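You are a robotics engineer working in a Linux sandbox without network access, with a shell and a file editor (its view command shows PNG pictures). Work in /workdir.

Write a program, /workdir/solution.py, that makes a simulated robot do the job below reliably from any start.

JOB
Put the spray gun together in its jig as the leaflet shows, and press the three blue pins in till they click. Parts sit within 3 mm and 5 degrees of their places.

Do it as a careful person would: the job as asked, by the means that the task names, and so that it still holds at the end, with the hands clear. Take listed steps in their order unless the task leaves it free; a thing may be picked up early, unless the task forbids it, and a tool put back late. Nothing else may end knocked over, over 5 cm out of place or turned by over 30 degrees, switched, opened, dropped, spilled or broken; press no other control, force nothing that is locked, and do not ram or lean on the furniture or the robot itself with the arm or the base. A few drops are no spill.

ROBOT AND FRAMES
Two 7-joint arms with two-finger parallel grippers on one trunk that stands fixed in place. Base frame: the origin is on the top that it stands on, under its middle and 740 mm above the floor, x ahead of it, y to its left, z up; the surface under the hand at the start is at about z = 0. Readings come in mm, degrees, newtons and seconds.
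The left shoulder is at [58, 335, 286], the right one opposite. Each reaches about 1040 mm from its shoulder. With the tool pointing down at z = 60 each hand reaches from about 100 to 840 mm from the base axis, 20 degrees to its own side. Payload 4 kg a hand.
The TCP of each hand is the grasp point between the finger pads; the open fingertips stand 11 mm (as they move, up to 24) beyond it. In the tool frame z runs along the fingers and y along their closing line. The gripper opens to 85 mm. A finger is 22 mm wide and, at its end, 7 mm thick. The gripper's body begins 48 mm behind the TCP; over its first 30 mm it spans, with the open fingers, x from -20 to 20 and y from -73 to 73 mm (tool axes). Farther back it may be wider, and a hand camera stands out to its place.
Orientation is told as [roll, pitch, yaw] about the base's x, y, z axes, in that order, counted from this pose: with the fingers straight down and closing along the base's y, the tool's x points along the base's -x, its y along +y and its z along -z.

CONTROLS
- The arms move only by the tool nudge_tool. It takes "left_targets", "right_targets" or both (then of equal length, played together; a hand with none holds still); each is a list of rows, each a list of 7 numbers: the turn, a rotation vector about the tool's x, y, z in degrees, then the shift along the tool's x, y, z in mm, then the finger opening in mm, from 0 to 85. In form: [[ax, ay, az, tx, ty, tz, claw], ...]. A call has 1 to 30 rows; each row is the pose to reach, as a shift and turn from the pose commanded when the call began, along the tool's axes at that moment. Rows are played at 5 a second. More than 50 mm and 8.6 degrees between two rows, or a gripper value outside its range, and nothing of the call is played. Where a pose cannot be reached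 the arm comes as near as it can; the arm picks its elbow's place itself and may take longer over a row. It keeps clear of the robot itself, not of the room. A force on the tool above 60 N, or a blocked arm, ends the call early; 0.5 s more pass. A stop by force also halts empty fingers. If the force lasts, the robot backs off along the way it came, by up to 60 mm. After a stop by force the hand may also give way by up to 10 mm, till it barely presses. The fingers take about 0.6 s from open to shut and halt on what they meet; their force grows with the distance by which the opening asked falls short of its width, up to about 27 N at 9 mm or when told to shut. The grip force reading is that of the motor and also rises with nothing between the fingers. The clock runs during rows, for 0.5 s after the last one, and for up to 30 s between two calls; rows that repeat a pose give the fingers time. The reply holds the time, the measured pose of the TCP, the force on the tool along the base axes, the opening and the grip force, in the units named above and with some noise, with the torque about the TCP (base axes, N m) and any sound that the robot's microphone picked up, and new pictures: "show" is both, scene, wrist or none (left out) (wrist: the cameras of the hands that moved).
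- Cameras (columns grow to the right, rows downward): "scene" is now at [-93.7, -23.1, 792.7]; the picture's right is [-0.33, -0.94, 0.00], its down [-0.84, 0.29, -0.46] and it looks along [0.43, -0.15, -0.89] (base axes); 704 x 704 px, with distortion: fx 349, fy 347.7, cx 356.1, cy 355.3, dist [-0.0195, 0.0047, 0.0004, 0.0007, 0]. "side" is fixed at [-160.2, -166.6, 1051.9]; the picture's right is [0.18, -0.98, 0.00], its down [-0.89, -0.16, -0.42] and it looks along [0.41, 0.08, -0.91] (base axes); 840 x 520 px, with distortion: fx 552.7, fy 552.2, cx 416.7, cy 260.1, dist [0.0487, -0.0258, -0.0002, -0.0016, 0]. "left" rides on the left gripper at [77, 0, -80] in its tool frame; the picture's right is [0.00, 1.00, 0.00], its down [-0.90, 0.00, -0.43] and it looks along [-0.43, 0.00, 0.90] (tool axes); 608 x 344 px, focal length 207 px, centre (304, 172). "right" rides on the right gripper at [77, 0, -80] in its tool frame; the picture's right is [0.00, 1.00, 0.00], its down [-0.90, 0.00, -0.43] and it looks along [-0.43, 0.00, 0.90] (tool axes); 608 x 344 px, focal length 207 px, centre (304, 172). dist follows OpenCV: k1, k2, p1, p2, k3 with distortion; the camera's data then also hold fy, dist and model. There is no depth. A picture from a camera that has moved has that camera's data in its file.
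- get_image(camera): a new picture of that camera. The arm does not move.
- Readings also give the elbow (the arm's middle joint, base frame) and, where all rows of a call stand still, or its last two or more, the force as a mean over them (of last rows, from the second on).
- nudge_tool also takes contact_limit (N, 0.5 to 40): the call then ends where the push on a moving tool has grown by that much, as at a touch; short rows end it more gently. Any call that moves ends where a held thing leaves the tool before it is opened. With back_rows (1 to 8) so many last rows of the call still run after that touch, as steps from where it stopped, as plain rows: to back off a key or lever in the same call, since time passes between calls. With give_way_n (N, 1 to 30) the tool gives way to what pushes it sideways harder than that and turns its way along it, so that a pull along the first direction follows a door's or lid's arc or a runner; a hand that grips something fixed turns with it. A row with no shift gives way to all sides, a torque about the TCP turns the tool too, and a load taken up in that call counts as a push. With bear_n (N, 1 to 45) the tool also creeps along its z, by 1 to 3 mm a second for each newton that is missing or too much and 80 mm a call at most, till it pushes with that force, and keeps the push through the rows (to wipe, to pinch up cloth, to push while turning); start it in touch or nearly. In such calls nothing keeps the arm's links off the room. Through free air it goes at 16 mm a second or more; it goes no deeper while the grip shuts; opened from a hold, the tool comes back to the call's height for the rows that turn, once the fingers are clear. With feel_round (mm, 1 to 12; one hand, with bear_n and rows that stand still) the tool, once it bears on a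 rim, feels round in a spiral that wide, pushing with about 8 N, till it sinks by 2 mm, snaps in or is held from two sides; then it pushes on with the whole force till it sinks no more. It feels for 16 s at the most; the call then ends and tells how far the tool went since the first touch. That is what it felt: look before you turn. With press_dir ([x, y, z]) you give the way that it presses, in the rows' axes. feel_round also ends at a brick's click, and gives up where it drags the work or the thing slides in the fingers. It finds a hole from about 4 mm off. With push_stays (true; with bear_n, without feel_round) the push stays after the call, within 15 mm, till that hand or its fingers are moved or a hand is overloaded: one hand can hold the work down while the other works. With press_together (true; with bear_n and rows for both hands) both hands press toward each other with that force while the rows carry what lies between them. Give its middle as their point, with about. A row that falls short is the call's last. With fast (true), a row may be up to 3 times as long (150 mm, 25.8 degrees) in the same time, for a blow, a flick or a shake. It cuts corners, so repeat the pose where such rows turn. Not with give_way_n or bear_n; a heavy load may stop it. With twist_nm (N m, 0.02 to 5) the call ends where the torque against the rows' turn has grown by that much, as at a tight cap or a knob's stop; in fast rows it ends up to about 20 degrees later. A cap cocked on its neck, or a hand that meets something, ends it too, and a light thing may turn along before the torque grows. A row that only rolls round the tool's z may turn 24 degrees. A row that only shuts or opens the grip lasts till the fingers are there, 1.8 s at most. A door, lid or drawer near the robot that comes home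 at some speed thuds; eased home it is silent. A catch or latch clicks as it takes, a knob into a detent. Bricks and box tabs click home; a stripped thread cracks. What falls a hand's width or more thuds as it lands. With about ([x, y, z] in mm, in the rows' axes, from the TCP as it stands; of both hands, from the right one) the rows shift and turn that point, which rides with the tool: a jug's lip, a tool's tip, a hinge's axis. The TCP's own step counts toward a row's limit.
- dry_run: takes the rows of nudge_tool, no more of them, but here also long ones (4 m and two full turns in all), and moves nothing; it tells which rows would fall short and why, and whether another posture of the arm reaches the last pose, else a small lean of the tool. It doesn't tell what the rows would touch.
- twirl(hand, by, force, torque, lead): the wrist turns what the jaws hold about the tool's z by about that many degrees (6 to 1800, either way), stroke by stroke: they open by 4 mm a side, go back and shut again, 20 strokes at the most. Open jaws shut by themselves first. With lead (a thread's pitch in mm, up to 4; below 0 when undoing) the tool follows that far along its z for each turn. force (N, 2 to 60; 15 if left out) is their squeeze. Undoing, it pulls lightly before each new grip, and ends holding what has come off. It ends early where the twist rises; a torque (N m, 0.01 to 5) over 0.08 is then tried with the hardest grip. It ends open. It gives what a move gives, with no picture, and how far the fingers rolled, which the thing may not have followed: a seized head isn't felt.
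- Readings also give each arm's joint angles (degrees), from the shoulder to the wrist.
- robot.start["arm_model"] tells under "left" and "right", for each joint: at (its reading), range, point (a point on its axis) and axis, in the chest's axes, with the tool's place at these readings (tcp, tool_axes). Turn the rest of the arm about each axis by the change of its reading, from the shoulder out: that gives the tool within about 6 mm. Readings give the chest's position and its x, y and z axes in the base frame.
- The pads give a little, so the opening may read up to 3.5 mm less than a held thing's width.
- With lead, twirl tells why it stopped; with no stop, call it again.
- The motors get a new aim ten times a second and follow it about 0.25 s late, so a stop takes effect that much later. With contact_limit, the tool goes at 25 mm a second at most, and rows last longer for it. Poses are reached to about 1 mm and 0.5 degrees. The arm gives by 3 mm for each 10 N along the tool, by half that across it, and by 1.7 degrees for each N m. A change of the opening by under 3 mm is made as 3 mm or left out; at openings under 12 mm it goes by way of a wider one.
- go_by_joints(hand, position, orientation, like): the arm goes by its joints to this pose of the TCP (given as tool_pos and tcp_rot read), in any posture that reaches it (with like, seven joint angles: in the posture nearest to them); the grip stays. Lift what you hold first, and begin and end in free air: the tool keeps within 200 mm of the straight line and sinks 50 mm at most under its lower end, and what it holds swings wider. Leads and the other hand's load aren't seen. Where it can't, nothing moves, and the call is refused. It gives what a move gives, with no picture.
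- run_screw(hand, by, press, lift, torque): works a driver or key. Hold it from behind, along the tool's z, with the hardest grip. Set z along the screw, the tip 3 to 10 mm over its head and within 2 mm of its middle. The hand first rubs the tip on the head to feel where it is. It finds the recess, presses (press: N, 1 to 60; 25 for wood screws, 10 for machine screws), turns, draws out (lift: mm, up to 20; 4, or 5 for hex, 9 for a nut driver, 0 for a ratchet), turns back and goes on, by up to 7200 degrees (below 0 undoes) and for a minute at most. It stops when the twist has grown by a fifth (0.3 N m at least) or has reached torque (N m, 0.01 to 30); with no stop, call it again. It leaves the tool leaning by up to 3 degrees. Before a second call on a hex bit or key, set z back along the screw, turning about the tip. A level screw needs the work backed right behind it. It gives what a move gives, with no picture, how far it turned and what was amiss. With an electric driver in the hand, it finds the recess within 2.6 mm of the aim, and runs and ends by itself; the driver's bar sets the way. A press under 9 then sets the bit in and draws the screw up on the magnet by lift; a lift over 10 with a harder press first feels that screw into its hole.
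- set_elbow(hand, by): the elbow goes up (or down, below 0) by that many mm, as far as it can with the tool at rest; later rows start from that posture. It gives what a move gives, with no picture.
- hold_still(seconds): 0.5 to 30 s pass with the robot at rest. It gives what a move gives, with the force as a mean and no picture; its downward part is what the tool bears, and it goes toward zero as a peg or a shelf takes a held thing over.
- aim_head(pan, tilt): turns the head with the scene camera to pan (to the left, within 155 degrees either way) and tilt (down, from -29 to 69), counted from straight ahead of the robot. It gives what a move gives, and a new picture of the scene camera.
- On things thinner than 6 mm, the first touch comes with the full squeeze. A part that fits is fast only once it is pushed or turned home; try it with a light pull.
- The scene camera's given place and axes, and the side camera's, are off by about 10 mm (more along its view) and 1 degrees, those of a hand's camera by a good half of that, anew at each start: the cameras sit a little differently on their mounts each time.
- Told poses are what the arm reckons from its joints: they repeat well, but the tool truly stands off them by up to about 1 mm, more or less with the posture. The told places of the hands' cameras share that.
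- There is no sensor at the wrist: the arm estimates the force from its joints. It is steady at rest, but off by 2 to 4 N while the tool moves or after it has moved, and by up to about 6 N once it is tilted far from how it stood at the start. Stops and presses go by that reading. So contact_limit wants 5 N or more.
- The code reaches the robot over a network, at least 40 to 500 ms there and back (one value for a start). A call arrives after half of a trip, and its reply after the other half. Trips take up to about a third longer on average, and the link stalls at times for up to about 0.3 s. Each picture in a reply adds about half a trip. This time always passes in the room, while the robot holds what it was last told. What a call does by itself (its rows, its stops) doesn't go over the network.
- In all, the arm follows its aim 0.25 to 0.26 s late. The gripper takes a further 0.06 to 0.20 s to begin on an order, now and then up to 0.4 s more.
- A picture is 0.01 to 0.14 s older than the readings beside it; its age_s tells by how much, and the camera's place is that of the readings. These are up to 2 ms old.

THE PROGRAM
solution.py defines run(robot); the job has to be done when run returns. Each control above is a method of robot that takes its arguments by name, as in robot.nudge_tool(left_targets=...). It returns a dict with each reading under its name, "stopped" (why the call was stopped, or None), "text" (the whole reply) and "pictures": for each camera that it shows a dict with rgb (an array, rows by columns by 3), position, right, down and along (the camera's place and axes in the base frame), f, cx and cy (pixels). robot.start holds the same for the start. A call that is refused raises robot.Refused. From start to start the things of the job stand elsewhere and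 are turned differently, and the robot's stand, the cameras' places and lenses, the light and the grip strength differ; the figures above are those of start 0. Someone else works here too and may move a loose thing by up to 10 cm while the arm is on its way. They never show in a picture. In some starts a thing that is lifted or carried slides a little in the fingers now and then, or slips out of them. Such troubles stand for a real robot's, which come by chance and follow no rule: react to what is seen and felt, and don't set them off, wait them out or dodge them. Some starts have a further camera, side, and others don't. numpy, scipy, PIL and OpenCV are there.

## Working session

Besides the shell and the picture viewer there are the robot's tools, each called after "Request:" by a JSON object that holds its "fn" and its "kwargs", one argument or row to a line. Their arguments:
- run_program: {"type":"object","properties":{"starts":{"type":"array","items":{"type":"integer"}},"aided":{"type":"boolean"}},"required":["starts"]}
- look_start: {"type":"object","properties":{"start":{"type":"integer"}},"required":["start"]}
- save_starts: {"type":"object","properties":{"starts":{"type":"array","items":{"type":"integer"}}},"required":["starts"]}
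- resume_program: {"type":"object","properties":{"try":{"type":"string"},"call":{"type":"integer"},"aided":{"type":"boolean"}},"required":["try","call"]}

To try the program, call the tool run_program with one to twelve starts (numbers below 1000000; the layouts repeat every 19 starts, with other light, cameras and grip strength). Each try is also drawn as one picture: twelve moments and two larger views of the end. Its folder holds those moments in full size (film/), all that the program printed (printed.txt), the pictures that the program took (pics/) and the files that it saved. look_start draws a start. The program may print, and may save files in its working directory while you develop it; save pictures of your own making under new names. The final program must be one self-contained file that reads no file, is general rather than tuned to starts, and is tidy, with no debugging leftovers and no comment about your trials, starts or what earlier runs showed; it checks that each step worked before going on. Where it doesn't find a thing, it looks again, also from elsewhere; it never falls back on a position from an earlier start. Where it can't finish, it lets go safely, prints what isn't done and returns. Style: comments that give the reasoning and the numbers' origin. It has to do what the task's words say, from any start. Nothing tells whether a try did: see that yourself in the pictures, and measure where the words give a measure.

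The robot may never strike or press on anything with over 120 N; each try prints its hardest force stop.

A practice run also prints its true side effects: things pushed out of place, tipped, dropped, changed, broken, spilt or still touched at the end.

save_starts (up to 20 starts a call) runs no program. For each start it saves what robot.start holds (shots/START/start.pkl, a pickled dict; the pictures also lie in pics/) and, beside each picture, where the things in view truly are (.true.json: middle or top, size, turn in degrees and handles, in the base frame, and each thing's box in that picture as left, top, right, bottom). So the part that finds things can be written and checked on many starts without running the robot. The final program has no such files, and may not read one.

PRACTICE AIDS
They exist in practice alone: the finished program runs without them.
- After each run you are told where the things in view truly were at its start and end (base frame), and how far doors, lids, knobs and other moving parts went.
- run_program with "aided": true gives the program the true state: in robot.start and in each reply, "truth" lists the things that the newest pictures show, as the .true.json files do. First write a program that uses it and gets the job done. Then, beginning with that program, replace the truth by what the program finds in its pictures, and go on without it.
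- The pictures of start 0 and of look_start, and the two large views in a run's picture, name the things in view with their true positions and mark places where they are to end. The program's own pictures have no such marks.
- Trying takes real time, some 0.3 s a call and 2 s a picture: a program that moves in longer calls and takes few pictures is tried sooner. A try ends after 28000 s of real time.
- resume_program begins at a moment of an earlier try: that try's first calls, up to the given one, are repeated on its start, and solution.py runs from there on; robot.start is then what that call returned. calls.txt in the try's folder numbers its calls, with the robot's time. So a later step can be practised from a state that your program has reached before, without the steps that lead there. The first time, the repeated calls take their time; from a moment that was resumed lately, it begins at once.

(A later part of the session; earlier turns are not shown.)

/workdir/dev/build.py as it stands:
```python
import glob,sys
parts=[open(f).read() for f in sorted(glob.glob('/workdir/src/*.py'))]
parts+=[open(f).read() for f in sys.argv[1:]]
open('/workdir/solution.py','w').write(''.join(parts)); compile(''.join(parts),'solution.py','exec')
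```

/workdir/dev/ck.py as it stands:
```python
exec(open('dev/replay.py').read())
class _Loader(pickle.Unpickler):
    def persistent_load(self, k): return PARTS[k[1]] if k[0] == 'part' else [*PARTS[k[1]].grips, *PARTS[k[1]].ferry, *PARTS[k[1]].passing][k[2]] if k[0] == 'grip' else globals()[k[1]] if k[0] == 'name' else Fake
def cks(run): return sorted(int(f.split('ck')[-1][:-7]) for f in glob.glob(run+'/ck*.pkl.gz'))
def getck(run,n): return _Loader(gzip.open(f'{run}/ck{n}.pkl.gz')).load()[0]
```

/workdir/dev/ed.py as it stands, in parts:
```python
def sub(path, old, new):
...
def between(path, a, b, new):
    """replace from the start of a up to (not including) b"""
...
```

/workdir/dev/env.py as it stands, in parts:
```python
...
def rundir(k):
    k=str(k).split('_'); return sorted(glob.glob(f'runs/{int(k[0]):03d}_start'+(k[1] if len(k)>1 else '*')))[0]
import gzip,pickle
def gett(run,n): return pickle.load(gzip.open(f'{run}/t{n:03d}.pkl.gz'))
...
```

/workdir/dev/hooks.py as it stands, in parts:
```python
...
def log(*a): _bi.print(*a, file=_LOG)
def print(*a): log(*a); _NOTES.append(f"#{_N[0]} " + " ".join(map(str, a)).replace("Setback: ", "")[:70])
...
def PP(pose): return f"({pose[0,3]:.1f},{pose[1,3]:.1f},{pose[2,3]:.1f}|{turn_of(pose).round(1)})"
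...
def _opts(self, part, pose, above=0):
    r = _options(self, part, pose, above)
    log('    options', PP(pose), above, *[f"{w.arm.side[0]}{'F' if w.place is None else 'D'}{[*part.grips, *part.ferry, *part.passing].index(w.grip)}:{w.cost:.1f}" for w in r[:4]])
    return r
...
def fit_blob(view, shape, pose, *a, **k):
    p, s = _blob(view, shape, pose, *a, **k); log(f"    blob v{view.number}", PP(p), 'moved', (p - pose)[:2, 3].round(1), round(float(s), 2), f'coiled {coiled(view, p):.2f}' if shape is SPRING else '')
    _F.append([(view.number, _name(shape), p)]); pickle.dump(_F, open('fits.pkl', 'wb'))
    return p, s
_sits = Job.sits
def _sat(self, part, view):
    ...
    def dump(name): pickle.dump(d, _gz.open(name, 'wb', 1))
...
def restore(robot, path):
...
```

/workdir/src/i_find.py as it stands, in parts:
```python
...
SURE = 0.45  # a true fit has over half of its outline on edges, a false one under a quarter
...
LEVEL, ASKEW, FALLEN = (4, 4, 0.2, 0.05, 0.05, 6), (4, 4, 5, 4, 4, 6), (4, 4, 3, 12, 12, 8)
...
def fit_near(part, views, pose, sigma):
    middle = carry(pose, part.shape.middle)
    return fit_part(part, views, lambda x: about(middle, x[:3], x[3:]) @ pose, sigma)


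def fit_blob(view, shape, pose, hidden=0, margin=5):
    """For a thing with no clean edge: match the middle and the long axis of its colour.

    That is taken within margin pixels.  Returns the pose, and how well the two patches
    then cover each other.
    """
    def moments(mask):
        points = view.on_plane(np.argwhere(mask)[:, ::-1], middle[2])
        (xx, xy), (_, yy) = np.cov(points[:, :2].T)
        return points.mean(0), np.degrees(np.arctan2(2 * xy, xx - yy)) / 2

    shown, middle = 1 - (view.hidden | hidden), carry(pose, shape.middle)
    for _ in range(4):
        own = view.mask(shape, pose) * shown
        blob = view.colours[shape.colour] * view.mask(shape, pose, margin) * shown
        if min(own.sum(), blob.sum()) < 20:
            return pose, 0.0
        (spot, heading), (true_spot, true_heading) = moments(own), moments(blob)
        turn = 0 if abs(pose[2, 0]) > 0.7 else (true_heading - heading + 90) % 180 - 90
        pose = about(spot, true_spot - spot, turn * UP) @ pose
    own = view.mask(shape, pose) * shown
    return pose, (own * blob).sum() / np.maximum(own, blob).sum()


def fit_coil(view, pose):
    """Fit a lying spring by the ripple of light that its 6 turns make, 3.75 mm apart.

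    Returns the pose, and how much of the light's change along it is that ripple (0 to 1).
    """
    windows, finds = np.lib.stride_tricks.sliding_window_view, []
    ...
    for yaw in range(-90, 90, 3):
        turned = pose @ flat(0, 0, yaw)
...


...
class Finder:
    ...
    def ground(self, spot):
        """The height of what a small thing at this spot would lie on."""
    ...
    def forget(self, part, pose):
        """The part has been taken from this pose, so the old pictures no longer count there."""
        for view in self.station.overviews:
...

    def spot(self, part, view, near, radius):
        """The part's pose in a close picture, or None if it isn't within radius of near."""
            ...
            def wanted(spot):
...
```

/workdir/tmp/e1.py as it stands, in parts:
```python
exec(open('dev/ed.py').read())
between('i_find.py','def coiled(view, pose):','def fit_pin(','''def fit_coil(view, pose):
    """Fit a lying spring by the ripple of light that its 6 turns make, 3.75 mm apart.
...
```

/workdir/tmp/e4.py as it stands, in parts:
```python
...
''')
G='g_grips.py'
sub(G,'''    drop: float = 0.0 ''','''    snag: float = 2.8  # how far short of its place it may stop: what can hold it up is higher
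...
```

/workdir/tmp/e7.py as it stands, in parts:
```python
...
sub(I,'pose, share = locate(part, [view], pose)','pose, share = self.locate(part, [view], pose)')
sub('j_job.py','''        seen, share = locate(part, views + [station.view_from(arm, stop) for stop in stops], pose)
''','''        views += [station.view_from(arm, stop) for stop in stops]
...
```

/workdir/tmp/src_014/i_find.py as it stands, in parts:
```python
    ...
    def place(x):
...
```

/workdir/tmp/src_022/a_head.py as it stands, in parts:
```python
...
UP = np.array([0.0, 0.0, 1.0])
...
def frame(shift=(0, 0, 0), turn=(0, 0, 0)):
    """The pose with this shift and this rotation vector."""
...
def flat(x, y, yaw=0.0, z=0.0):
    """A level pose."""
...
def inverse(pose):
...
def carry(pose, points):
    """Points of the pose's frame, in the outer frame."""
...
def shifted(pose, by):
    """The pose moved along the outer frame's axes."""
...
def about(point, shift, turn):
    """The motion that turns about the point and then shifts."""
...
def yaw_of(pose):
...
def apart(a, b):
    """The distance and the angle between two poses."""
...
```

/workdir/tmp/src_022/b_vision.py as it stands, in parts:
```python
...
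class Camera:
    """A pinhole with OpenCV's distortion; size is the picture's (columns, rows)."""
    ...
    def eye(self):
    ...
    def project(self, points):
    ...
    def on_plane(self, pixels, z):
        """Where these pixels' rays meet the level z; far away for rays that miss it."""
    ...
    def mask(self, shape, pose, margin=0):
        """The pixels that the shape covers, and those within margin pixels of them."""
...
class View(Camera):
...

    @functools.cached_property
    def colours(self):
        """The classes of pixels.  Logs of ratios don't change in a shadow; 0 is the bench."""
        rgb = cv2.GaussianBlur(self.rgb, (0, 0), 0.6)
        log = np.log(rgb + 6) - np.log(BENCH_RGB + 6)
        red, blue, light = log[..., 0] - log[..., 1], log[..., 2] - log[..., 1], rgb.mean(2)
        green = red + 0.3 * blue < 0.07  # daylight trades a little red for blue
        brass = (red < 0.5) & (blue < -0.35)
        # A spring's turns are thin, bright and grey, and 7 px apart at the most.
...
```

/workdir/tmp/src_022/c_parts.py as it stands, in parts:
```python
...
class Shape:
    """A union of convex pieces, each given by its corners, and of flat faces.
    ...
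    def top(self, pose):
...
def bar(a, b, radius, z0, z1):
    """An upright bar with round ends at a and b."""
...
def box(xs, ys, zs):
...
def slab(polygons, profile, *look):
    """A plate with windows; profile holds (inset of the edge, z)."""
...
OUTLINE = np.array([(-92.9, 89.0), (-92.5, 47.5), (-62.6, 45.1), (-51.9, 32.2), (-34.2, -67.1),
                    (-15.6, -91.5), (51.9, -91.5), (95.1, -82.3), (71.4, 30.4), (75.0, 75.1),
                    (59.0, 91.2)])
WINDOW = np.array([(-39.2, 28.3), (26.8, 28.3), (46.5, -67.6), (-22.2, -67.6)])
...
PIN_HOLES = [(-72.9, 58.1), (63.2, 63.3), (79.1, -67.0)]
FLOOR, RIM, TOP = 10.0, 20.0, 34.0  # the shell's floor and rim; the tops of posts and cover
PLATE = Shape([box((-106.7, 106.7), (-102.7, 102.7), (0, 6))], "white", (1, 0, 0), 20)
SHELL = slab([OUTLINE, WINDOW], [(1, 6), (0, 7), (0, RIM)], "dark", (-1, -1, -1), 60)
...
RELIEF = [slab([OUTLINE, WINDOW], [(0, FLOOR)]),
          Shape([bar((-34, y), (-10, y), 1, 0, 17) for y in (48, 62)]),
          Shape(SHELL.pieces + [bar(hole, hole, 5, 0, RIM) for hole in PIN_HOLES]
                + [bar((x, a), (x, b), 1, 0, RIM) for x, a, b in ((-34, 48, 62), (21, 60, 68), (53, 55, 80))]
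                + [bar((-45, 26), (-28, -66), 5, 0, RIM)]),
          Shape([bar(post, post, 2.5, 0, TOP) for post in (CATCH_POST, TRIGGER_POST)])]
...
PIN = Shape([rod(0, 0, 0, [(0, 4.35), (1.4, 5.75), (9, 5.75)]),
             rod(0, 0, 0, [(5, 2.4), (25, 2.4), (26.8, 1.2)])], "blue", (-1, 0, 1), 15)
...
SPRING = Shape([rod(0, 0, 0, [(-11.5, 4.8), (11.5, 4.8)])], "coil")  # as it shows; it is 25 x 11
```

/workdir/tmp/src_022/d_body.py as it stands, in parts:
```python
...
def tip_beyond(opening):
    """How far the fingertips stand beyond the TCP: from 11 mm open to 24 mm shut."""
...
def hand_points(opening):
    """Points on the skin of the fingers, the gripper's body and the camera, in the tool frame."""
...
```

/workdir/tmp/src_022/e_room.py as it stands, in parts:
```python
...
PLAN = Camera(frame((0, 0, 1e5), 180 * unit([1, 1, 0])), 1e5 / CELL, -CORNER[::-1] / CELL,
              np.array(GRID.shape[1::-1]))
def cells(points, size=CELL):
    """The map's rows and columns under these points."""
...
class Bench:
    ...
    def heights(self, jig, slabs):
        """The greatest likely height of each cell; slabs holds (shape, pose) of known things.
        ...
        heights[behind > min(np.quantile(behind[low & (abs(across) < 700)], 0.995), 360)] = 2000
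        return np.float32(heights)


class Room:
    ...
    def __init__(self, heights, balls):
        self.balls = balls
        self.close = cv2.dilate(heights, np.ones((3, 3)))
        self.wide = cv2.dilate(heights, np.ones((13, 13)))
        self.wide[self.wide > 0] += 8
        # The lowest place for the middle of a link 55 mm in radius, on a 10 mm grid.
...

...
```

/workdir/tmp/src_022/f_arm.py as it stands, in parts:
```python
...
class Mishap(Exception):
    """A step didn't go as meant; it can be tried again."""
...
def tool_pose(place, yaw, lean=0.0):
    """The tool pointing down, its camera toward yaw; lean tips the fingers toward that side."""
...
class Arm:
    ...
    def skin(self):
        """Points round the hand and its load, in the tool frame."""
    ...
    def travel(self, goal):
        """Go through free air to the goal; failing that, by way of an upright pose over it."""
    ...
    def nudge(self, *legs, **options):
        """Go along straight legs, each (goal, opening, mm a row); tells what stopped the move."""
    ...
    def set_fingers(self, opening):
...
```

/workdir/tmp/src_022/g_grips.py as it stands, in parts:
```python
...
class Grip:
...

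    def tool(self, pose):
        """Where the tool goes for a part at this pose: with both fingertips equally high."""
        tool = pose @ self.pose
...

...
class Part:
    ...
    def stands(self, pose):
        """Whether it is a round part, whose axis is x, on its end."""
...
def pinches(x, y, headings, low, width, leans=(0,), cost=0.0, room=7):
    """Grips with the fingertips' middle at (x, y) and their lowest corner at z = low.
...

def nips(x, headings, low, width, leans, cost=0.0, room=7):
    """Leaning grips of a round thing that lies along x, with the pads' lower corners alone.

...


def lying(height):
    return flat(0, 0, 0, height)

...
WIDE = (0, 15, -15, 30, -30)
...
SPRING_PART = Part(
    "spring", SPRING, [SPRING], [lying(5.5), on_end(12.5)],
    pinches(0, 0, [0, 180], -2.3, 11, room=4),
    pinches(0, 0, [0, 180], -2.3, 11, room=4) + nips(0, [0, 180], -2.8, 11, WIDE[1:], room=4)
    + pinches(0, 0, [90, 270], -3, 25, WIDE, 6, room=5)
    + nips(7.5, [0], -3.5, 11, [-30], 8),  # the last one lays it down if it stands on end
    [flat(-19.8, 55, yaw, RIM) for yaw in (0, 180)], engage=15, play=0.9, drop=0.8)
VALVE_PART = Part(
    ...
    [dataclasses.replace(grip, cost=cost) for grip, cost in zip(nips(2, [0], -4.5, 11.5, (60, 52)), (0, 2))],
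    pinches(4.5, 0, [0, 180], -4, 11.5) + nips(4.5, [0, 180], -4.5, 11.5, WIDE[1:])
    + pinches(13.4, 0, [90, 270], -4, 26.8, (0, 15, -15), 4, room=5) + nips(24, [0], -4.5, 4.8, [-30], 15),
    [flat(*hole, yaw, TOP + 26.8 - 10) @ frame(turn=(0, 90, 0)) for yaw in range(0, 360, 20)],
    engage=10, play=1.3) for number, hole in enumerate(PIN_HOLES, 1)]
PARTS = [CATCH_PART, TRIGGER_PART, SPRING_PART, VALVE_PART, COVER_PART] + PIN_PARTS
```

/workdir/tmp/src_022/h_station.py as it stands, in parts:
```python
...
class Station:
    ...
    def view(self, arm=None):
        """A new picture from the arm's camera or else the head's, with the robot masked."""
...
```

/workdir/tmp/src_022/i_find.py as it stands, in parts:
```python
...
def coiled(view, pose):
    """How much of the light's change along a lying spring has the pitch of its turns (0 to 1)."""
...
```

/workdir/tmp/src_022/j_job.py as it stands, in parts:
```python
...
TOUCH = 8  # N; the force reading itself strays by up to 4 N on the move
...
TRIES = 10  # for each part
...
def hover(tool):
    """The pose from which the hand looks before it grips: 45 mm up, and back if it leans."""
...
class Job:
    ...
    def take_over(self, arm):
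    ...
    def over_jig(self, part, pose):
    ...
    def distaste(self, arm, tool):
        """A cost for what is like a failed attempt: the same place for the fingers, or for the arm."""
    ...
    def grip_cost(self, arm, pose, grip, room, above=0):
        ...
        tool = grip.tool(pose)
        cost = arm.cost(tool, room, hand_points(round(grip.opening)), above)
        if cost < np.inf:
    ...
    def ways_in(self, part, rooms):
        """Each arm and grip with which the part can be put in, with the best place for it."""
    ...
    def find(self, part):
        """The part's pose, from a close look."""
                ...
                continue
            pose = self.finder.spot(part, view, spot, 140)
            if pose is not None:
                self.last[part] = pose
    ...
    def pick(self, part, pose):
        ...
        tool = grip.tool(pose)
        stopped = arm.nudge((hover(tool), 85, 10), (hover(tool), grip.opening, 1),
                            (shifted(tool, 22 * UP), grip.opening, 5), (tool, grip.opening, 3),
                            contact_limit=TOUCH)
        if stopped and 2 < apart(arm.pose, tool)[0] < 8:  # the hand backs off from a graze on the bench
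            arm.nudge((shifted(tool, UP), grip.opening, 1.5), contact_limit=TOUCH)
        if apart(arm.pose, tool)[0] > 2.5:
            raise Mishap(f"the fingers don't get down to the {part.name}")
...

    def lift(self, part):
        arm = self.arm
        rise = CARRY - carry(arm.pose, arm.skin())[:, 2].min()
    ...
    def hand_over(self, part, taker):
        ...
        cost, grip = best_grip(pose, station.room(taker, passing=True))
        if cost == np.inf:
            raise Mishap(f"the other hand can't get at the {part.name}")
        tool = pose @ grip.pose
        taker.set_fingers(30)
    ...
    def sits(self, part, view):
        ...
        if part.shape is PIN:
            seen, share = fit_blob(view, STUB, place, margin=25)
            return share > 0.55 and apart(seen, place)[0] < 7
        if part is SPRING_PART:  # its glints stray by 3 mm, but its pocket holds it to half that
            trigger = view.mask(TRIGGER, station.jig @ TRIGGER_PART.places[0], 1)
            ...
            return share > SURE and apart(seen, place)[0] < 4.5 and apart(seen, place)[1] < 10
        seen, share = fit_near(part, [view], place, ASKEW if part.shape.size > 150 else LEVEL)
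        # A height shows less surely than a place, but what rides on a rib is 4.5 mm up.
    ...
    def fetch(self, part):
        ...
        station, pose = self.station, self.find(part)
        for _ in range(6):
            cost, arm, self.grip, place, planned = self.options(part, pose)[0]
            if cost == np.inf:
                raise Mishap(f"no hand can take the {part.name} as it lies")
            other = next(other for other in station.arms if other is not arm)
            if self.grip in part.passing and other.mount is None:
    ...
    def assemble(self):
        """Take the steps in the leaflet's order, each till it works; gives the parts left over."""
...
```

```bash
cd /workdir; cat > tmp/e2.py <<'E'
exec(open('dev/ed.py').read())
between('i_find.py','def fit_blob(','def fit_coil(','''def fit_blob(view, shape, pose, margin=5):
    """Fit a round thing on end by the middle of its colour, taken within margin pixels.

    Returns the pose, and how well the two patches then cover each other.
    """
    shown, level = 1 - view.hidden, carry(pose, shape.middle)[2]
    for _ in range(4):
        own = view.mask(shape, pose) * shown
        blob = view.colours[shape.colour] * view.mask(shape, pose, margin) * shown
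        if min(own.sum(), blob.sum()) < 20:
            return pose, 0.0
        here, there = (view.on_plane(np.argwhere(mask)[:, ::-1], level).mean(0) for mask in (own, blob))
        pose = shifted(pose, there - here)
    own = view.mask(shape, pose) * shown
    return pose, (own * blob).sum() / np.maximum(own, blob).sum()


''')
sub('i_find.py','''                middle = carry(pose, part.shape.middle)
                if score > 0.3 and wanted(middle):
''','''                middle = carry(pose, part.shape.middle)
                # The leaflet shows the parts too, but with no bench round them.
                real = level or view.colours["bench"][view.mask(part.shape, pose, 12) > 0].sum() > 100
                if score > 0.3 and wanted(middle) and real:
''')
sub('i_find.py','''        """The part has been taken from this pose, so the old pictures no longer count there."""''',
'''        """The old pictures no longer count where the part would be at this pose."""''')
sub('j_job.py','''            pose = self.finder.spot(part, view, spot, 140)
''','''            self.finder.forget(part, guess)
            pose = self.finder.spot(part, view, spot, 140)
''')
sub('j_job.py','''        if stopped and 2 < apart(arm.pose, tool)[0] < 8:  # the hand backs off from a graze on the bench
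            arm.nudge((shifted(tool, UP), grip.opening, 1.5), contact_limit=TOUCH)
''','''        for _ in range(2):
            if 2 < apart(arm.pose, tool)[0] < 8:  # the hand backs off from a graze on the bench
                arm.aim = arm.pose
                arm.nudge((shifted(tool, UP), grip.opening, 1.5), contact_limit=TOUCH)
''')
sub('j_job.py','''        stopped = arm.nudge((hover(tool), 85, 10), (hover(tool), grip.opening, 1),
                            (shifted(tool, 22 * UP), grip.opening, 5), (tool, grip.opening, 3),
                            contact_limit=TOUCH)
''','''        arm.nudge((hover(tool), 85, 10), (hover(tool), grip.opening, 1),
                  (shifted(tool, 22 * UP), grip.opening, 5), (tool, grip.opening, 3), contact_limit=TOUCH)
''')
sub('j_job.py','''place, margin=25)''','''place, margin=15)''')
between('j_job.py','''        if part is SPRING_PART:  # its glints''','''        seen, share = fit_near(part, [view], place, ASKEW''','''        if part is SPRING_PART:  # its fit strays by 2.5 mm and 4 degrees; its pocket holds it closer
            seen, share = fit_coil(view, place)
            return share > SURE and apart(seen, place)[0] < 4 and apart(seen, place)[1] < 10
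''')
sub('j_job.py','''arm.cost(tool, room, hand_points(round(grip.opening)), above)''','''arm.cost(tool, room, grip.points, above)''')
sub('g_grips.py','''    def tool(self, pose):
''','''    @functools.cached_property
    def points(self):
        """The hand's skin as it comes down, and the fingertips once they have all but closed."""
        closed = hand_points(round(self.width) + 4)
        return np.vstack([hand_points(round(self.opening)), closed[closed[:, 2] > 15]])

    def tool(self, pose):
''')
between('g_grips.py','def nips(','def lying(','''def nips(x, headings, low, width, leans, cost=0.0, room=7, y=0):
    """Leaning grips of a round thing that lies along x, with the pads' lower corners alone.

    What these corners cover at the height of its axis has its middle at (x, y).
    """
    grips = []
    for heading, lean in itertools.product(headings, leans):
        angle = np.radians(abs(lean))
        ahead = (11 * np.cos(angle) + low / np.tan(2 * angle)) * np.sign(lean)
        grips += pinches(*carry(flat(x, y, heading), (ahead, 0, 0))[:2], [heading], low, width, [lean], cost, room)
    return grips


''')
sub('g_grips.py','''    + pinches(0, 0, [90, 270], -3, 25, WIDE, 6, room=5)
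''','''    + [grip for y in (0, 1, -1) for grip in pinches(0, 7 * y, [90, 270], -3, 25, (0,), 6 + abs(y), room=3.5)
       + nips(0, [90, 270], -2, 25, (40, -40), 4 + abs(y), room=3.5, y=2.5 * y)]
''')
sub('j_job.py','''    def lift(self, part):
''','''    def drag(self, part, pose):
        """Move a small round part to where it is less hemmed in, under the shut fingertips.

        It slides along with them lengthwise; sideways it rolls, at half their pace.
        """
        station, rooms, options = self.station, self.rooms(), []
        pose = flat(*pose[:2, 3], yaw_of(pose), pose[2, 3])
        middle, room = part.shape.middle - 2 * UP, rooms[self.arm]
        belly, around = (middle + box(*sides, (0,)) for sides in (
            ((-9, 0, 9), (-2, 2)), (range(-16, 17, 4), range(-18, 19, 4))))

        def crowding(move):
            way = np.linspace(0, 1, 5)[:, None, None] * move
            blocked = room.rub(carry(pose, belly + way))
            return room.rub(carry(pose, around + move)) + 10 * (blocked.max() - blocked[0]) + abs(move).sum() / 30

        moves = [move for move in box((0, 14, -14, 28, -28), (0, 6, -6), (0,)) if move.any()]
        crown = part.shape.pieces[0].mean(0) + 4 * UP  # a little under the top
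        for move, arm, yaw, aside in itertools.product(sorted(moves, key=crowding)[:3], rooms,
                                                       range(0, 360, 45), (0, 4, -4)):
            start, end = (pose @ tool_pose(crown + (0, aside, 0) + way, yaw) @ frame(-tip_beyond(0) * UP)
                          for way in (0, move * (1, 2, 0)))
            cost = sum(arm.cost(tool, rooms[arm], hand_points(0)) for tool in (start, end))
            options.append((cost + crowding(move) + 3 * (arm is not self.arm) + self.distaste(arm, end),
                            arm, start, end, pose @ frame(move)))
        cost, arm, start, end, moved = min(options, key=lambda option: option[0])
        if cost == np.inf:
            raise Mishap(f"no hand can get at the {part.name}")
        self.take_over(arm)
        self.setbacks.append((arm, end))  # if it is needed again, it hasn't helped
        arm.travel(shifted(start, 42 * UP))
        arm.set_fingers(0)
        arm.nudge((shifted(start, 16 * UP), 0, 6), (shifted(start, -3 * UP), 0, 1.5), contact_limit=TOUCH)
        arm.nudge((shifted(arm.aim, (end - start)[:3, 3]), 0, 2), bear_n=6)
        arm.nudge((shifted(arm.aim, 6 * UP), 0, 2), (hover(arm.aim), 0, 12), (hover(arm.aim), 85, 1))
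        self.last[part] = moved

    def lift(self, part):
''')
sub('j_job.py','''            if cost == np.inf:
                raise Mishap(f"no hand can take the {part.name} as it lies")
            other =''','''            # Fingers that close on a wall along with the part would lift the shell off its place.
            rub = station.room(arm).rub(carry(self.grip.tool(planned), self.grip.points))
            if part.shape.size < 30 and not part.stands(pose) and (rub > 1.5 or cost == np.inf):
                self.drag(part, pose)
                pose = self.find(part)
                continue
            if cost == np.inf:
                raise Mishap(f"no hand can take the {part.name} as it lies")
            other =''')
E
python3 tmp/e2.py; python3 - <<'E'
s=open('/workdir/dev/hooks.py').read()
s=s.replace(""", f'coiled {coiled(view, p):.2f}' if shape is SPRING else '')""",")")
s=s.replace("_sits = Job.sits","""_coil = fit_coil
def fit_coil(view, pose):
    p, s = _coil(view, pose); log(f"    blob v{view.number} coil", PP(p), 'moved', (p - pose)[:2, 3].round(1), round(float(s), 2))
    _F.append([(view.number, 'SPRING', p)]); pickle.dump(_F, open('fits.pkl', 'wb'))
    return p, s
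_drag = Job.drag
def _dragged(self, part, pose):
    print('DRAG', part.name); _drag(self, part, pose); log('    dragged from', PP(pose), 'to', PP(self.last[part]))
Job.drag = _dragged
_sits = Job.sits""")
s=s.replace("""for w in r[:4]])""","""for w in r[:4]], f"rub {self.station.room(r[0].arm).rub(carry(r[0].grip.tool(r[0].pose), r[0].grip.points)):.1f}")""")
open('/workdir/dev/hooks.py','w').write(s)
E
python3 dev/undef.py | grep -v "unused local"; cat dev/replay.py | head -30; cat dev/t_opt.py | head -30
```

```text
undefined self in top
undefined pose in top
unused globals ['_HELD', '_K', '_os', '_time', 'toppled']
exec(open('dev/env.py').read())
class Fake:
    class Refused(Exception): pass
def station_at(run,n):
    d=gett(run,n); st=Station.__new__(Station); st.reply=d['reply']; st.robot=Fake; st.jig=d['jig']; st.heights=np.float32(d['heights'])
    st.arms=[Arm(st,'right'),Arm(st,'left')]; st.parked=set()
    arm=next(a for a in st.arms if a.side==d['side'])
    if d['load'] is not None: arm.load=(globals()[d['shape']],d['load'])
    return st,arm,d['goal']
def P(pose): return f"({pose[0,3]:.1f},{pose[1,3]:.1f},{pose[2,3]:.1f}|{heading_and_lean(pose)[0]:.0f},{heading_and_lean(pose)[1][0]:.0f},{heading_and_lean(pose)[1][1]:.0f})"
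exec(open('dev/env.py').read())
class R:
    class Refused(Exception): pass
for n in map(int,sys.argv[1:]):
    R.start=load(f'shots/{n}/start.pkl'); st=Station(R); T={}
    for f in glob.glob(f'shots/{n}/pics/*.true.json'):
        d=json.load(open(f))
        for t in (d if isinstance(d,list) else d.get('things',d)): T[t['name'],tuple(t['centre'])]=t
    T=list(T.values()); get=lambda name:[t for t in T if t['name']==name]
    st.jig=st.plate=true_pose(get('gun shell')[0]); pic=R.start['pictures']['scene']; v=View(pic,told_pose(pic),st.gains['scene'])
    v.hidden=v.mask(balls_shape(np.vstack([STAND]+[a.chain.body(a.joints) for a in st.arms])+[0,0,0,5]),np.eye(4)); st.take_in(v)
    for t in get('parts block'): st.note_slab(BLOCK,true_pose(t))
    st.reply=dict(st.reply); st.reply['left_joint angles']=[7,17,99,99,-17,84,-66]; st.reply['right_joint angles']=[-135,27,-95,96,27,87,58]; st.parked=set(st.arms)
    for a in st.arms: a.mount=np.eye(4)
    job=Job(st); out=[]; t0=time.time()
    for part,name in zip(PARTS,('safety catch','trigger','trigger spring','gun valve','gun cover','push pin')):
        for t in get(name):
            pose=true_pose(t)
            if name=='push pin': pose=flat(*t['centre'][:2],t['yaw'],5.75)@frame((-13.4,0,0))
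            w=job.options(part,pose,120)[0]
            out.append(f"{name.split()[-1][:3]} {w.arm.side[0]}{'F' if w.place is None else 'D'}{w.cost:.0f}")
    print(n,' | '.join(out),round(time.time()-t0))
```

```bash
cd /workdir; cat > dev/t_drag.py <<'E'
exec(open('dev/ck.py').read())
run=rundir(sys.argv[1]); job=getck(run,int(sys.argv[2])); st=job.station; part=next(p for p in PARTS if p not in st.fitted); print(part.name)
for k in ('travel','nudge','set_fingers'): setattr(Arm,k,lambda *a,**k:None)
Job.take_over=lambda s,a:None
rooms=job.rooms(); Job.rooms=lambda s:rooms
wi=job.ways_in(part,rooms); Job.ways_in=lambda s,p,r:list(wi)
H=st.heights.copy()
for shape, place in ([(shape, np.eye(4)) for shape in RELIEF] + [(p.shape, place) for p, place in st.fitted.items()]):
    H = np.maximum(H, PLAN.mask(shape, st.jig @ place) * np.float32(shape.top(place)))
H=cv2.erode(H,np.ones((2,2)))
rng=np.random.default_rng(int(sys.argv[3])); mid=part.shape.middle
body=mid+box(np.linspace(-12,12,7),(-5,0,5),(0,))
def feasible(pose): return (H[cells(carry(pose,body))]<=pose[2,3]-3).all()
S=4; im=np.zeros((260*S,260*S,3),np.uint8)
def px(p): q=carry(inverse(st.jig),p); return (int((q[0]+130)*S),int((130-q[1])*S))
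g=box(np.arange(-130,130,1/S),np.arange(130,-130,-1/S),(0,)).reshape(260*S,260*S,3).transpose(1,0,2)
im[:]=np.uint8(np.clip(H[cells(carry(st.jig,g))]*5,0,200))[...,None]
res=collections.Counter(); t0=time.time()
while sum(res.values())<int(sys.argv[4]):
    spot=carry(st.jig,(*rng.uniform(-118,118,2),0)); lv=job.finder.ground(spot)
    pose=flat(*spot[:2],rng.uniform(0,360),lv+part.rests[0][2,3])@frame(-mid*[1,0,0])
    if not feasible(pose) or lv==TOP and rng.random()<.9: continue
    first=pose; job.setbacks=[]; n=0
    while True:
        w=job.options(part,pose)[0]; rub=rooms[w.arm].rub(carry(w.grip.tool(w.pose),w.grip.points))
        if not (rub>1.5 or w.cost==np.inf): break
        n+=1
        if n>4: break
        try: job.drag(part,pose)
        except Mishap: n=9; break
        new=job.last[part]; d=(new-pose)[:3,3]
        for t in np.linspace(0,1,15)[1:]:
            if not feasible(shifted(pose,d/14)): break
            pose=shifted(pose,d/14)
    res[n]+=1
    col={0:(0,200,0),1:(255,200,0),2:(0,255,255)}.get(n,(0,140,255) if n<5 else (0,0,255))
    cv2.line(im,px(carry(first,mid+(-12,0,0))),px(carry(first,mid+(12,0,0))),col,3)
    if n: cv2.arrowedLine(im,px(carry(first,mid)),px(carry(pose,mid)),col,1)
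print(sorted(res.items()),round(time.time()-t0)); cv2.imwrite(sys.argv[5],im)
E
python3 dev/t_drag.py 22_35 56 1 150 tmp/a1.png & python3 dev/t_drag.py 22_29 110 1 100 tmp/a2.png; wait; python3 -c "
import cv2,numpy as np
cv2.imwrite('tmp/a.png',cv2.resize(np.hstack([cv2.imread('tmp/a1.png'),cv2.imread('tmp/a2.png')]),None,fx=.8,fy=.8,interpolation=cv2.INTER_AREA))"
```

```text
pin 1
[(0, 58), (1, 27), (2, 6), (3, 2), (4, 1), (5, 6)] 36
spring
[(0, 78), (1, 30), (2, 8), (3, 2), (4, 1), (5, 29), (9, 2)] 96
```

View /workdir/tmp/a.png

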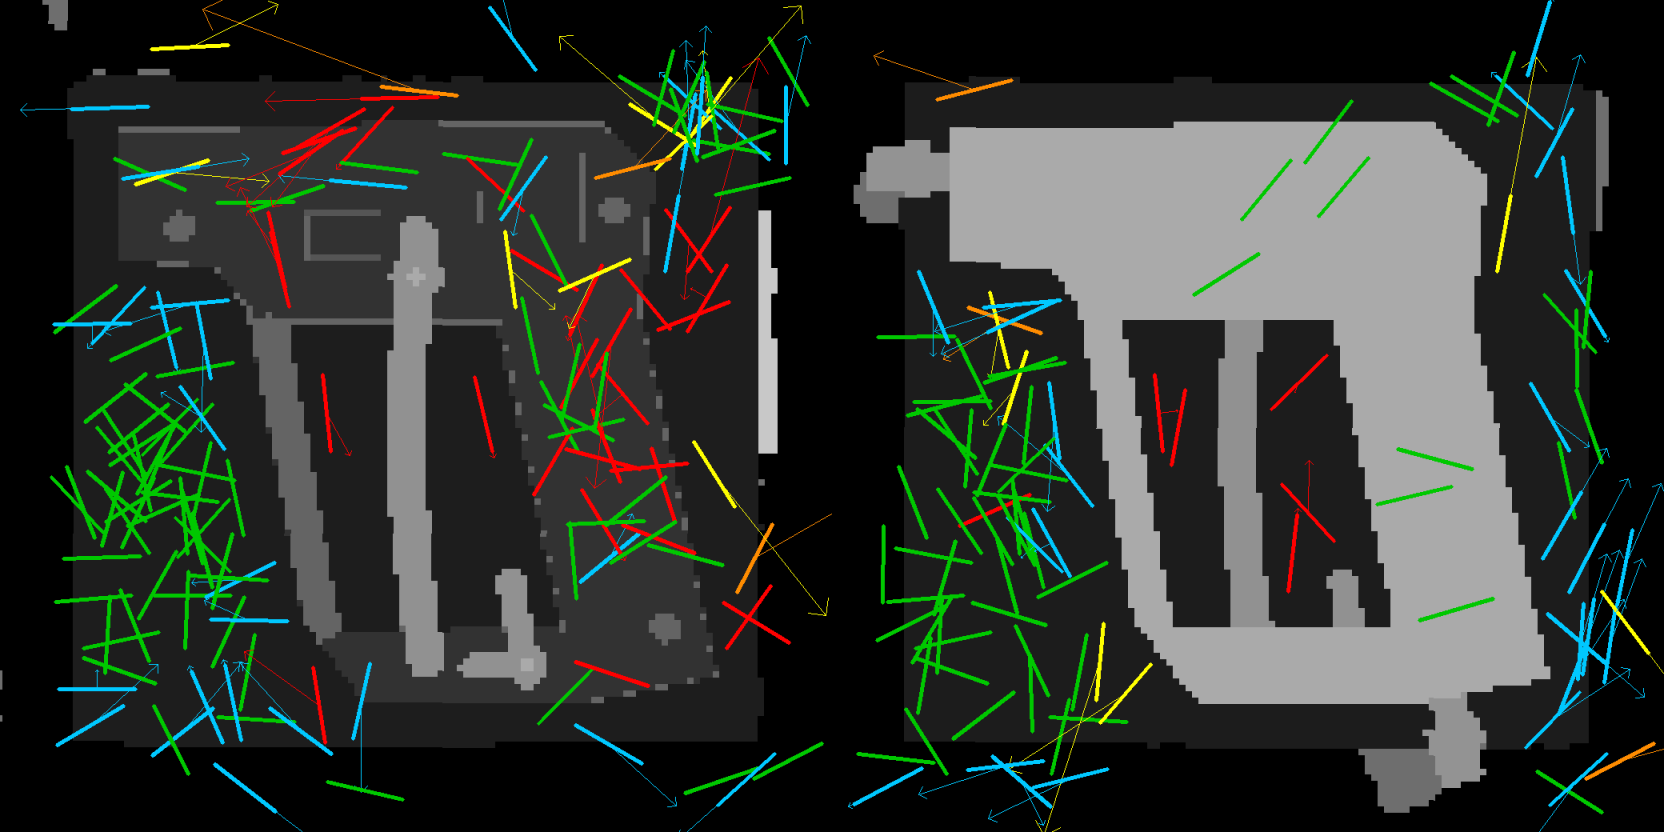

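```bash
cd /workdir; cat > tmp/e3.py <<'E'
exec(open('dev/ed.py').read())
sub('e_room.py','''        return np.float32(heights)
''','''        return cv2.dilate(np.float32(heights), np.ones((3, 3)))  # a cell to spare
''')
sub('e_room.py','''        self.balls = balls
        self.close = cv2.dilate(heights, np.ones((3, 3)))
        self.wide = cv2.dilate(heights, np.ones((13, 13)))
''','''        self.balls, self.close = balls, heights
        self.wide = cv2.dilate(heights, np.ones((11, 11)))
''')
sub('c_parts.py','''          Shape(SHELL.pieces + [bar(hole, hole, 5, 0, RIM) for hole in PIN_HOLES]
''','''          Shape(slab([OUTLINE, WINDOW], [(2.5, 0), (0, RIM)]).pieces
                + [bar(hole, hole, 5, 0, RIM) for hole in PIN_HOLES]
''')
between('g_grips.py','''    pinches(0, 0, [0, 180], -2.3, 11, room=4) + nips(0, [0, 180], -2.8''','''    [flat(-19.8, 55, yaw''','''    nips(0, [0, 180], -2.8, 11, WIDE[1:], room=4) + nips(7.5, [0], -3.5, 11, [-30], 8)  # lays it down
    + [grip for k in (0, 1, -1) for grip in pinches(8 * k, 0, [0, 180], -2.3, 11, (0,), abs(k), 3.5)
       + pinches(0, 7 * k, [90, 270], -3, 25, (0,), 6 + abs(k), 3.5)
       + nips(0, [90, 270], -2, 25, (40, -40), 4 + abs(k), 3.5, 2.5 * k)],
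''')
between('g_grips.py','''    pinches(4.5, 0, [0, 180], -4, 11.5) + nips(4.5''','''    [flat(*hole, yaw, TOP''','''    nips(4.5, [0, 180], -4.5, 11.5, WIDE[1:]) + nips(24, [0], -4.5, 4.8, [-30], 15)  # lays it down
    + pinches(11, 0, [25, -25, 155, 205], -4, 12.5, (0,), 6)
    + [grip for k in (0, 1, -1) for grip in pinches(4.5 + 7 * k, 0, [0, 180], -4, 11.5, (0,), abs(k), 5)
       + pinches(13.4, 7 * k, [90, 270], -4, 26.8, (0, 15, -15), 4 + abs(k), 4)],
''')
between('j_job.py','''        for _ in range(6):
            cost, arm, self.grip''','''            other = next(''','''        for count in range(7):
            ways = [way for way in self.options(part, pose) if way.cost < np.inf]
            # Fingers that close on a wall along with a small part would lift the shell.
            if part.shape.size < 30 and not part.stands(pose):
                rooms = self.rooms()
                free = [way for way in ways if rooms[way.arm].rub(carry(way.grip.tool(pose), way.grip.points)) < 1.5]
                if not free and count < 3:
                    self.drag(part, pose)
                    pose = self.find(part)
                    continue
                ways = free or ways
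            if not ways:
                raise Mishap(f"no hand can take the {part.name} as it lies")
            _, arm, self.grip, place, planned = ways[0]
''')
E
python3 tmp/e3.py; python3 - <<'E'
s=open('/workdir/dev/t_drag.py').read()
a=s.index("H=st.heights.copy()"); b=s.index("S=4;")
s=s[:a]+'''FINE=Camera(frame((st.jig[0,3],st.jig[1,3],1e5),(180,0,0)),2e5,400,np.array([800,800])); H=np.zeros((800,800),np.float32)
for shape, place in ([(shape, np.eye(4)) for shape in [PLATE]+RELIEF] + [(p.shape, place) for p, place in st.fitted.items()]):
    H = np.maximum(H, FINE.mask(shape, st.jig @ place) * np.float32(shape.top(place)))
def height(p): u=np.clip(FINE.project(p).round().astype(int),0,799); return H[u[...,1],u[...,0]]
rng=np.random.default_rng(int(sys.argv[3])); mid=part.shape.middle
body=mid+box(np.linspace(-12,12,13),(-5,-2.5,0,2.5,5),(0,))
def feasible(pose): return (height(carry(pose,body))<=pose[2,3]-3).all()
'''+s[b:]
s=s.replace("H[cells(carry(st.jig,g))]","height(carry(st.jig,g))")
s=s.replace("""        w=job.options(part,pose)[0]; rub=rooms[w.arm].rub(carry(w.grip.tool(w.pose),w.grip.points))
        if not (rub>1.5 or w.cost==np.inf): break""","""        if any(w.cost<np.inf and rooms[w.arm].rub(carry(w.grip.tool(w.pose),w.grip.points))<1.5 for w in job.options(part,pose)): break""")
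s=s.replace("lv==TOP and rng.random()<.9","(lv==TOP or lv<=6 and cv2.pointPolygonTest(np.float32(OUTLINE),carry(inverse(st.jig),spot)[:2].tolist(),True)<-18) and rng.random()<.9")
open('/workdir/dev/t_drag.py','w').write(s)
E
python3 dev/t_drag.py 22_35 56 1 150 tmp/a1.png & python3 dev/t_drag.py 22_29 110 1 100 tmp/a2.png; wait; python3 -c "
import cv2,numpy as np
cv2.imwrite('tmp/a.png',cv2.resize(np.hstack([cv2.imread('tmp/a1.png'),cv2.imread('tmp/a2.png')]),None,fx=.8,fy=.8,interpolation=cv2.INTER_AREA))"
```

```text
pin 1
[(0, 74), (1, 16), (2, 1), (3, 2), (5, 7)] 42
spring
[(0, 102), (1, 25), (2, 2), (3, 4), (5, 17)] 80
```

View /workdir/tmp/a.png

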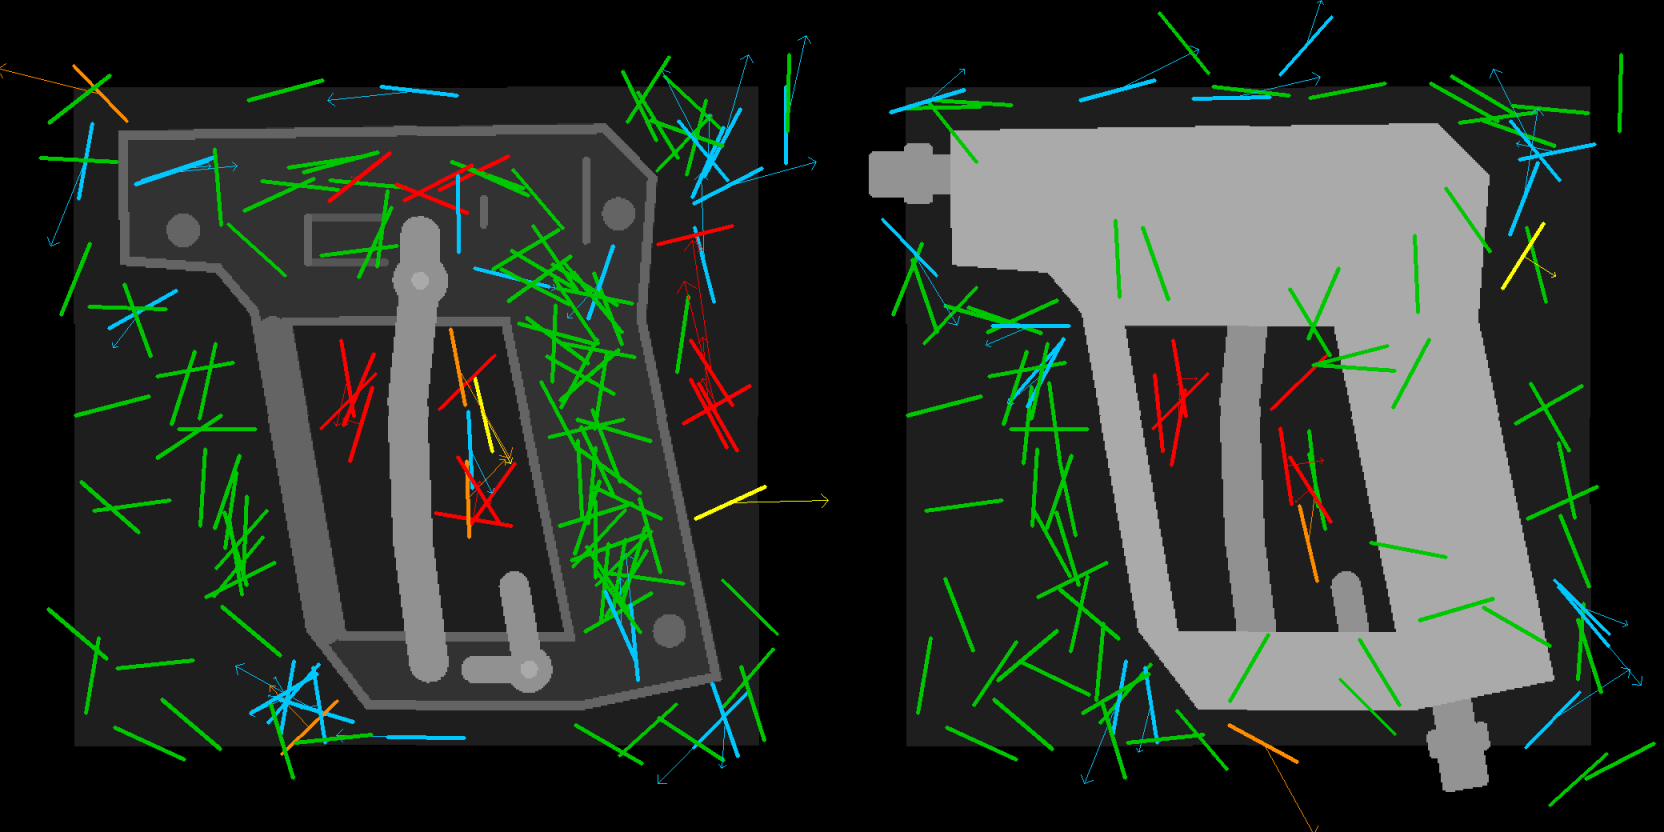

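```bash
cd /workdir; cat > tmp/e4.py <<'E'
exec(open('dev/ed.py').read())
sub('g_grips.py','''def lying(height):''','''def all_round(shape, low, slack=0.0):
    """Upright grips of a small part that lies along x, from all sides, for a tight spot.

    Square on, they are surest.  The part is wider than its shape by slack.
    """
    grips = []
    for heading, aside in itertools.product(range(0, 360, 15), (0, 4, -4)):
        along, across, _ = carry(flat(0, 0, -heading), shape.corners).T
        x, y, _ = carry(flat(0, 0, heading), (along.mean() + aside, (across.min() + across.max()) / 2, 0))
        cost = 4 * abs(np.sin(np.radians([heading, 2 * heading]))).sum() + abs(aside) / 4
        grips += pinches(x, y, [heading], low, np.ptp(across) + slack, (0,), cost + 1, 3.5)
    return grips


def lying(height):''')
between('g_grips.py','''    nips(0, [0, 180], -2.8, 11, WIDE[1:], room=4)''','''    [flat(-19.8, 55, yaw''','''    all_round(SPRING, -2.6, 1.7) + nips(0, [0, 180], -2.8, 11, WIDE[1:], room=4)
    + [grip for y in (0, 2.5, -2.5) for grip in nips(0, [90, 270], -2, 25, (40, -40), 4, 3.5, y)]
    + nips(7.5, [0], -3.5, 11, [-30], 8),  # this one lays it down if it stands on end
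''')
between('g_grips.py','''    nips(4.5, [0, 180], -4.5, 11.5, WIDE[1:]) + nips(24''','''    [flat(*hole, yaw, TOP''','''    pinches(4.5, 0, [0, 180], -4, 11.5) + nips(4.5, [0, 180], -4.5, 11.5, WIDE[1:]) + all_round(PIN, -4)
    + nips(24, [0], -4.5, 4.8, [-30], 15),
''')
E
python3 tmp/e4.py;  sed -i 's/import gzip,pickle/import gzip,pickle,collections/' dev/env.py
python3 dev/t_drag.py 22_35 56 1 150 tmp/a1.png & python3 dev/t_drag.py 22_29 110 1 100 tmp/a2.png; wait; python3 -c "
import cv2,numpy as np
cv2.imwrite('tmp/a.png',cv2.resize(np.hstack([cv2.imread('tmp/a1.png'),cv2.imread('tmp/a2.png')]),None,fx=.6,fy=.6,interpolation=cv2.INTER_AREA))"
```

```text
pin 1
[(0, 79), (1, 13), (2, 2), (3, 1), (5, 5)] 43
spring
[(0, 115), (1, 18), (2, 4), (3, 3), (5, 10)] 89
```

View /workdir/tmp/a.png

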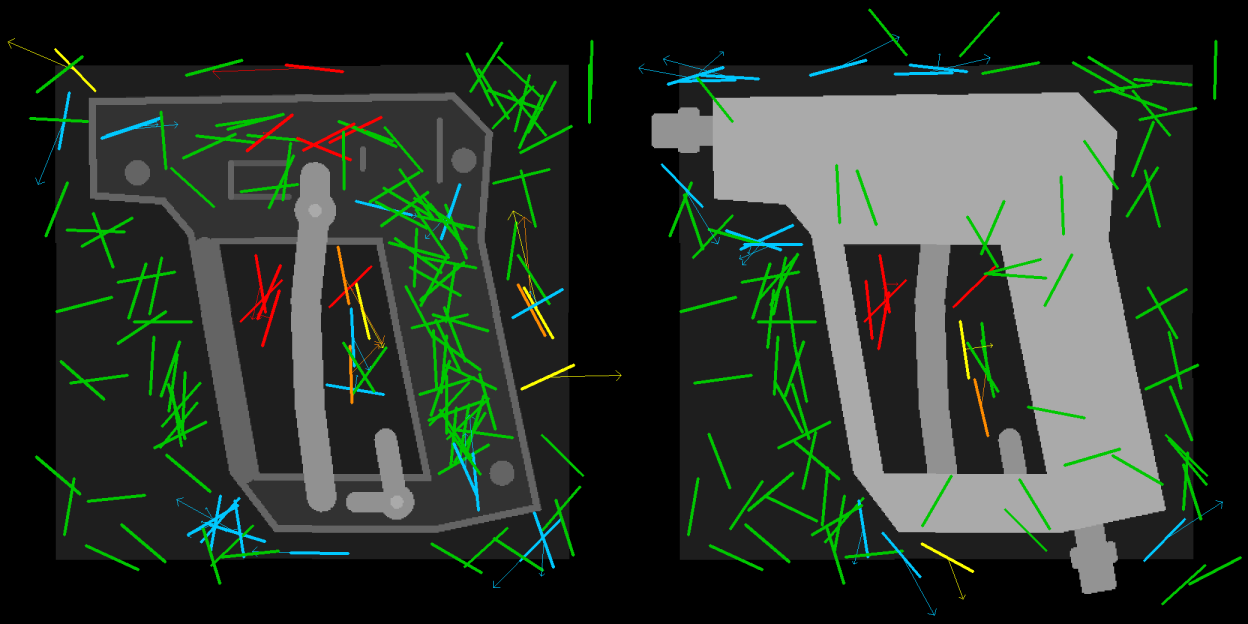

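```bash
cd /workdir; cat > dev/res.py <<'E'

def run(robot):
    job = restore(robot, '/workdir/runs/022_start35/ck56.pkl.gz'); job.station.heights = None
    left = job.assemble()
    _bi.print(' | '.join(_NOTES)[-1200:], [p.name for p in left], f"[{_S[0].reply['time_s']:.0f}s]")
E
cat > dev/drops2.py <<'E'

# ---- stress test: the small parts are dropped at random over the jig ----
_bring = Job.bring; _DROPPED = collections.Counter(); _RNG = []; TRIES = 16
def _brought(self, pose, rise):
    arm, st = self.arm, self.station
    part = next(p for p in PARTS if p not in st.fitted)
    if _DROPPED[part] >= (3 if part is SPRING_PART else 1 if part.shape is PIN else 0) or not self.over_jig(part, pose): return _bring(self, pose, rise)
    if not _RNG: _RNG.append(np.random.default_rng(int(abs(st.jig[0, 3] * 1000 + arm.pose[1, 3] * 77777))))
    rng = _RNG[0]; _DROPPED[part] += 1
    _bring(self, pose, rise)
    for _ in range(50):
        spot = carry(st.jig, (rng.uniform(-90, 95), rng.uniform(-85, 95), 0))
        end = about(arm.pose[:3, 3], (spot - pose[:3, 3]) * [1, 1, 0], rng.uniform(-35, 35) * UP) @ arm.pose
        if cv2.pointPolygonTest(np.float32(OUTLINE), carry(inverse(st.jig), spot)[:2].tolist(), True) > -8 and arm.cost(end, st.room(arm, passing=True), arm.skin()) < 6: break
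    arm.travel(end); arm.set_fingers(arm.gap + 14); arm.set_fingers(0)
    raise Mishap(f'DROP {part.name[:5]}')
Job.bring = _brought
E
python3 dev/build.py dev/hooks.py dev/res.py
```

```text
(no output)
```

Request:
{"fn": "resume_program", "kwargs": {
  "try": "022_start35",
  "call": 56,
  "aided": true
}}

```text
start 35: the program ran to its end; ended at 621 s after 189 calls; force stops 0; side effects: none; picture: runs/024_start35/film.png
truly, at the start (base frame, mm): safety catch middle [198.0, -173.0, 10.0], turned -65.0 degrees; trigger middle [324.0, -59.0, 10.0], turned -85.0 degrees; gun valve middle [363.0, -5.0, 10.0], turned -86.0 degrees; gun cover middle [353.0, -492.0, 7.0], turned -92.0 degrees; trigger spring middle [352.0, 73.0, 25.0], turned -87.0 degrees; push pin middle [370.0, 183.0, 6.0], turned 35.0 degrees; push pin middle [494.0, -136.0, 6.0], turned -160.0 degrees; push pin middle [160.0, -90.0, 6.0], turned -17.0 degrees; parts block middle [330.0, 72.0, 11.0], turned -87.0 degrees; pump manifold middle [440.0, 280.0, 28.0], turned -90.0 degrees; plunger seal middle [340.0, 227.0, 5.0], turned -90.0 degrees; brass ring middle [270.0, 227.0, 5.0], turned -90.0 degrees; leaflet middle [626.0, -234.0, 133.0], turned -89.0 degrees; plunger seal middle [340.0, 291.0, 5.0], turned -90.0 degrees; brass ring middle [270.0, 291.0, 5.0], turned -90.0 degrees; gun shell middle [364.0, -249.0, 20.0], turned -90.0 degrees
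truly, at the end (base frame, mm): safety catch middle [298.0, -276.0, 19.0], turned -89.0 degrees; trigger middle [354.0, -248.0, 20.0], turned -90.0 degrees; gun valve middle [350.0, -227.0, 20.0], turned -90.0 degrees; gun cover middle [365.0, -249.0, 27.0], turned -90.0 degrees; trigger spring middle [420.0, -228.0, 20.0], turned -90.0 degrees; push pin middle [298.0, -327.0, 26.0], turned 72.0 degrees; push pin middle [423.0, -175.0, 25.0], turned 75.0 degrees; push pin middle [428.0, -311.0, 25.0], turned 121.0 degrees; gun shell middle [364.0, -249.0, 20.0], turned -90.0 degrees; leaflet middle [626.0, -234.0, 133.0], turned -89.0 degrees; parts block middle [330.0, 72.0, 11.0], turned -87.0 degrees
#60 DRAG spring | #136 stopped (right hand): the held thing left the tool. | #161 the fingers don't get down to the pin 1. [] [620s]
```

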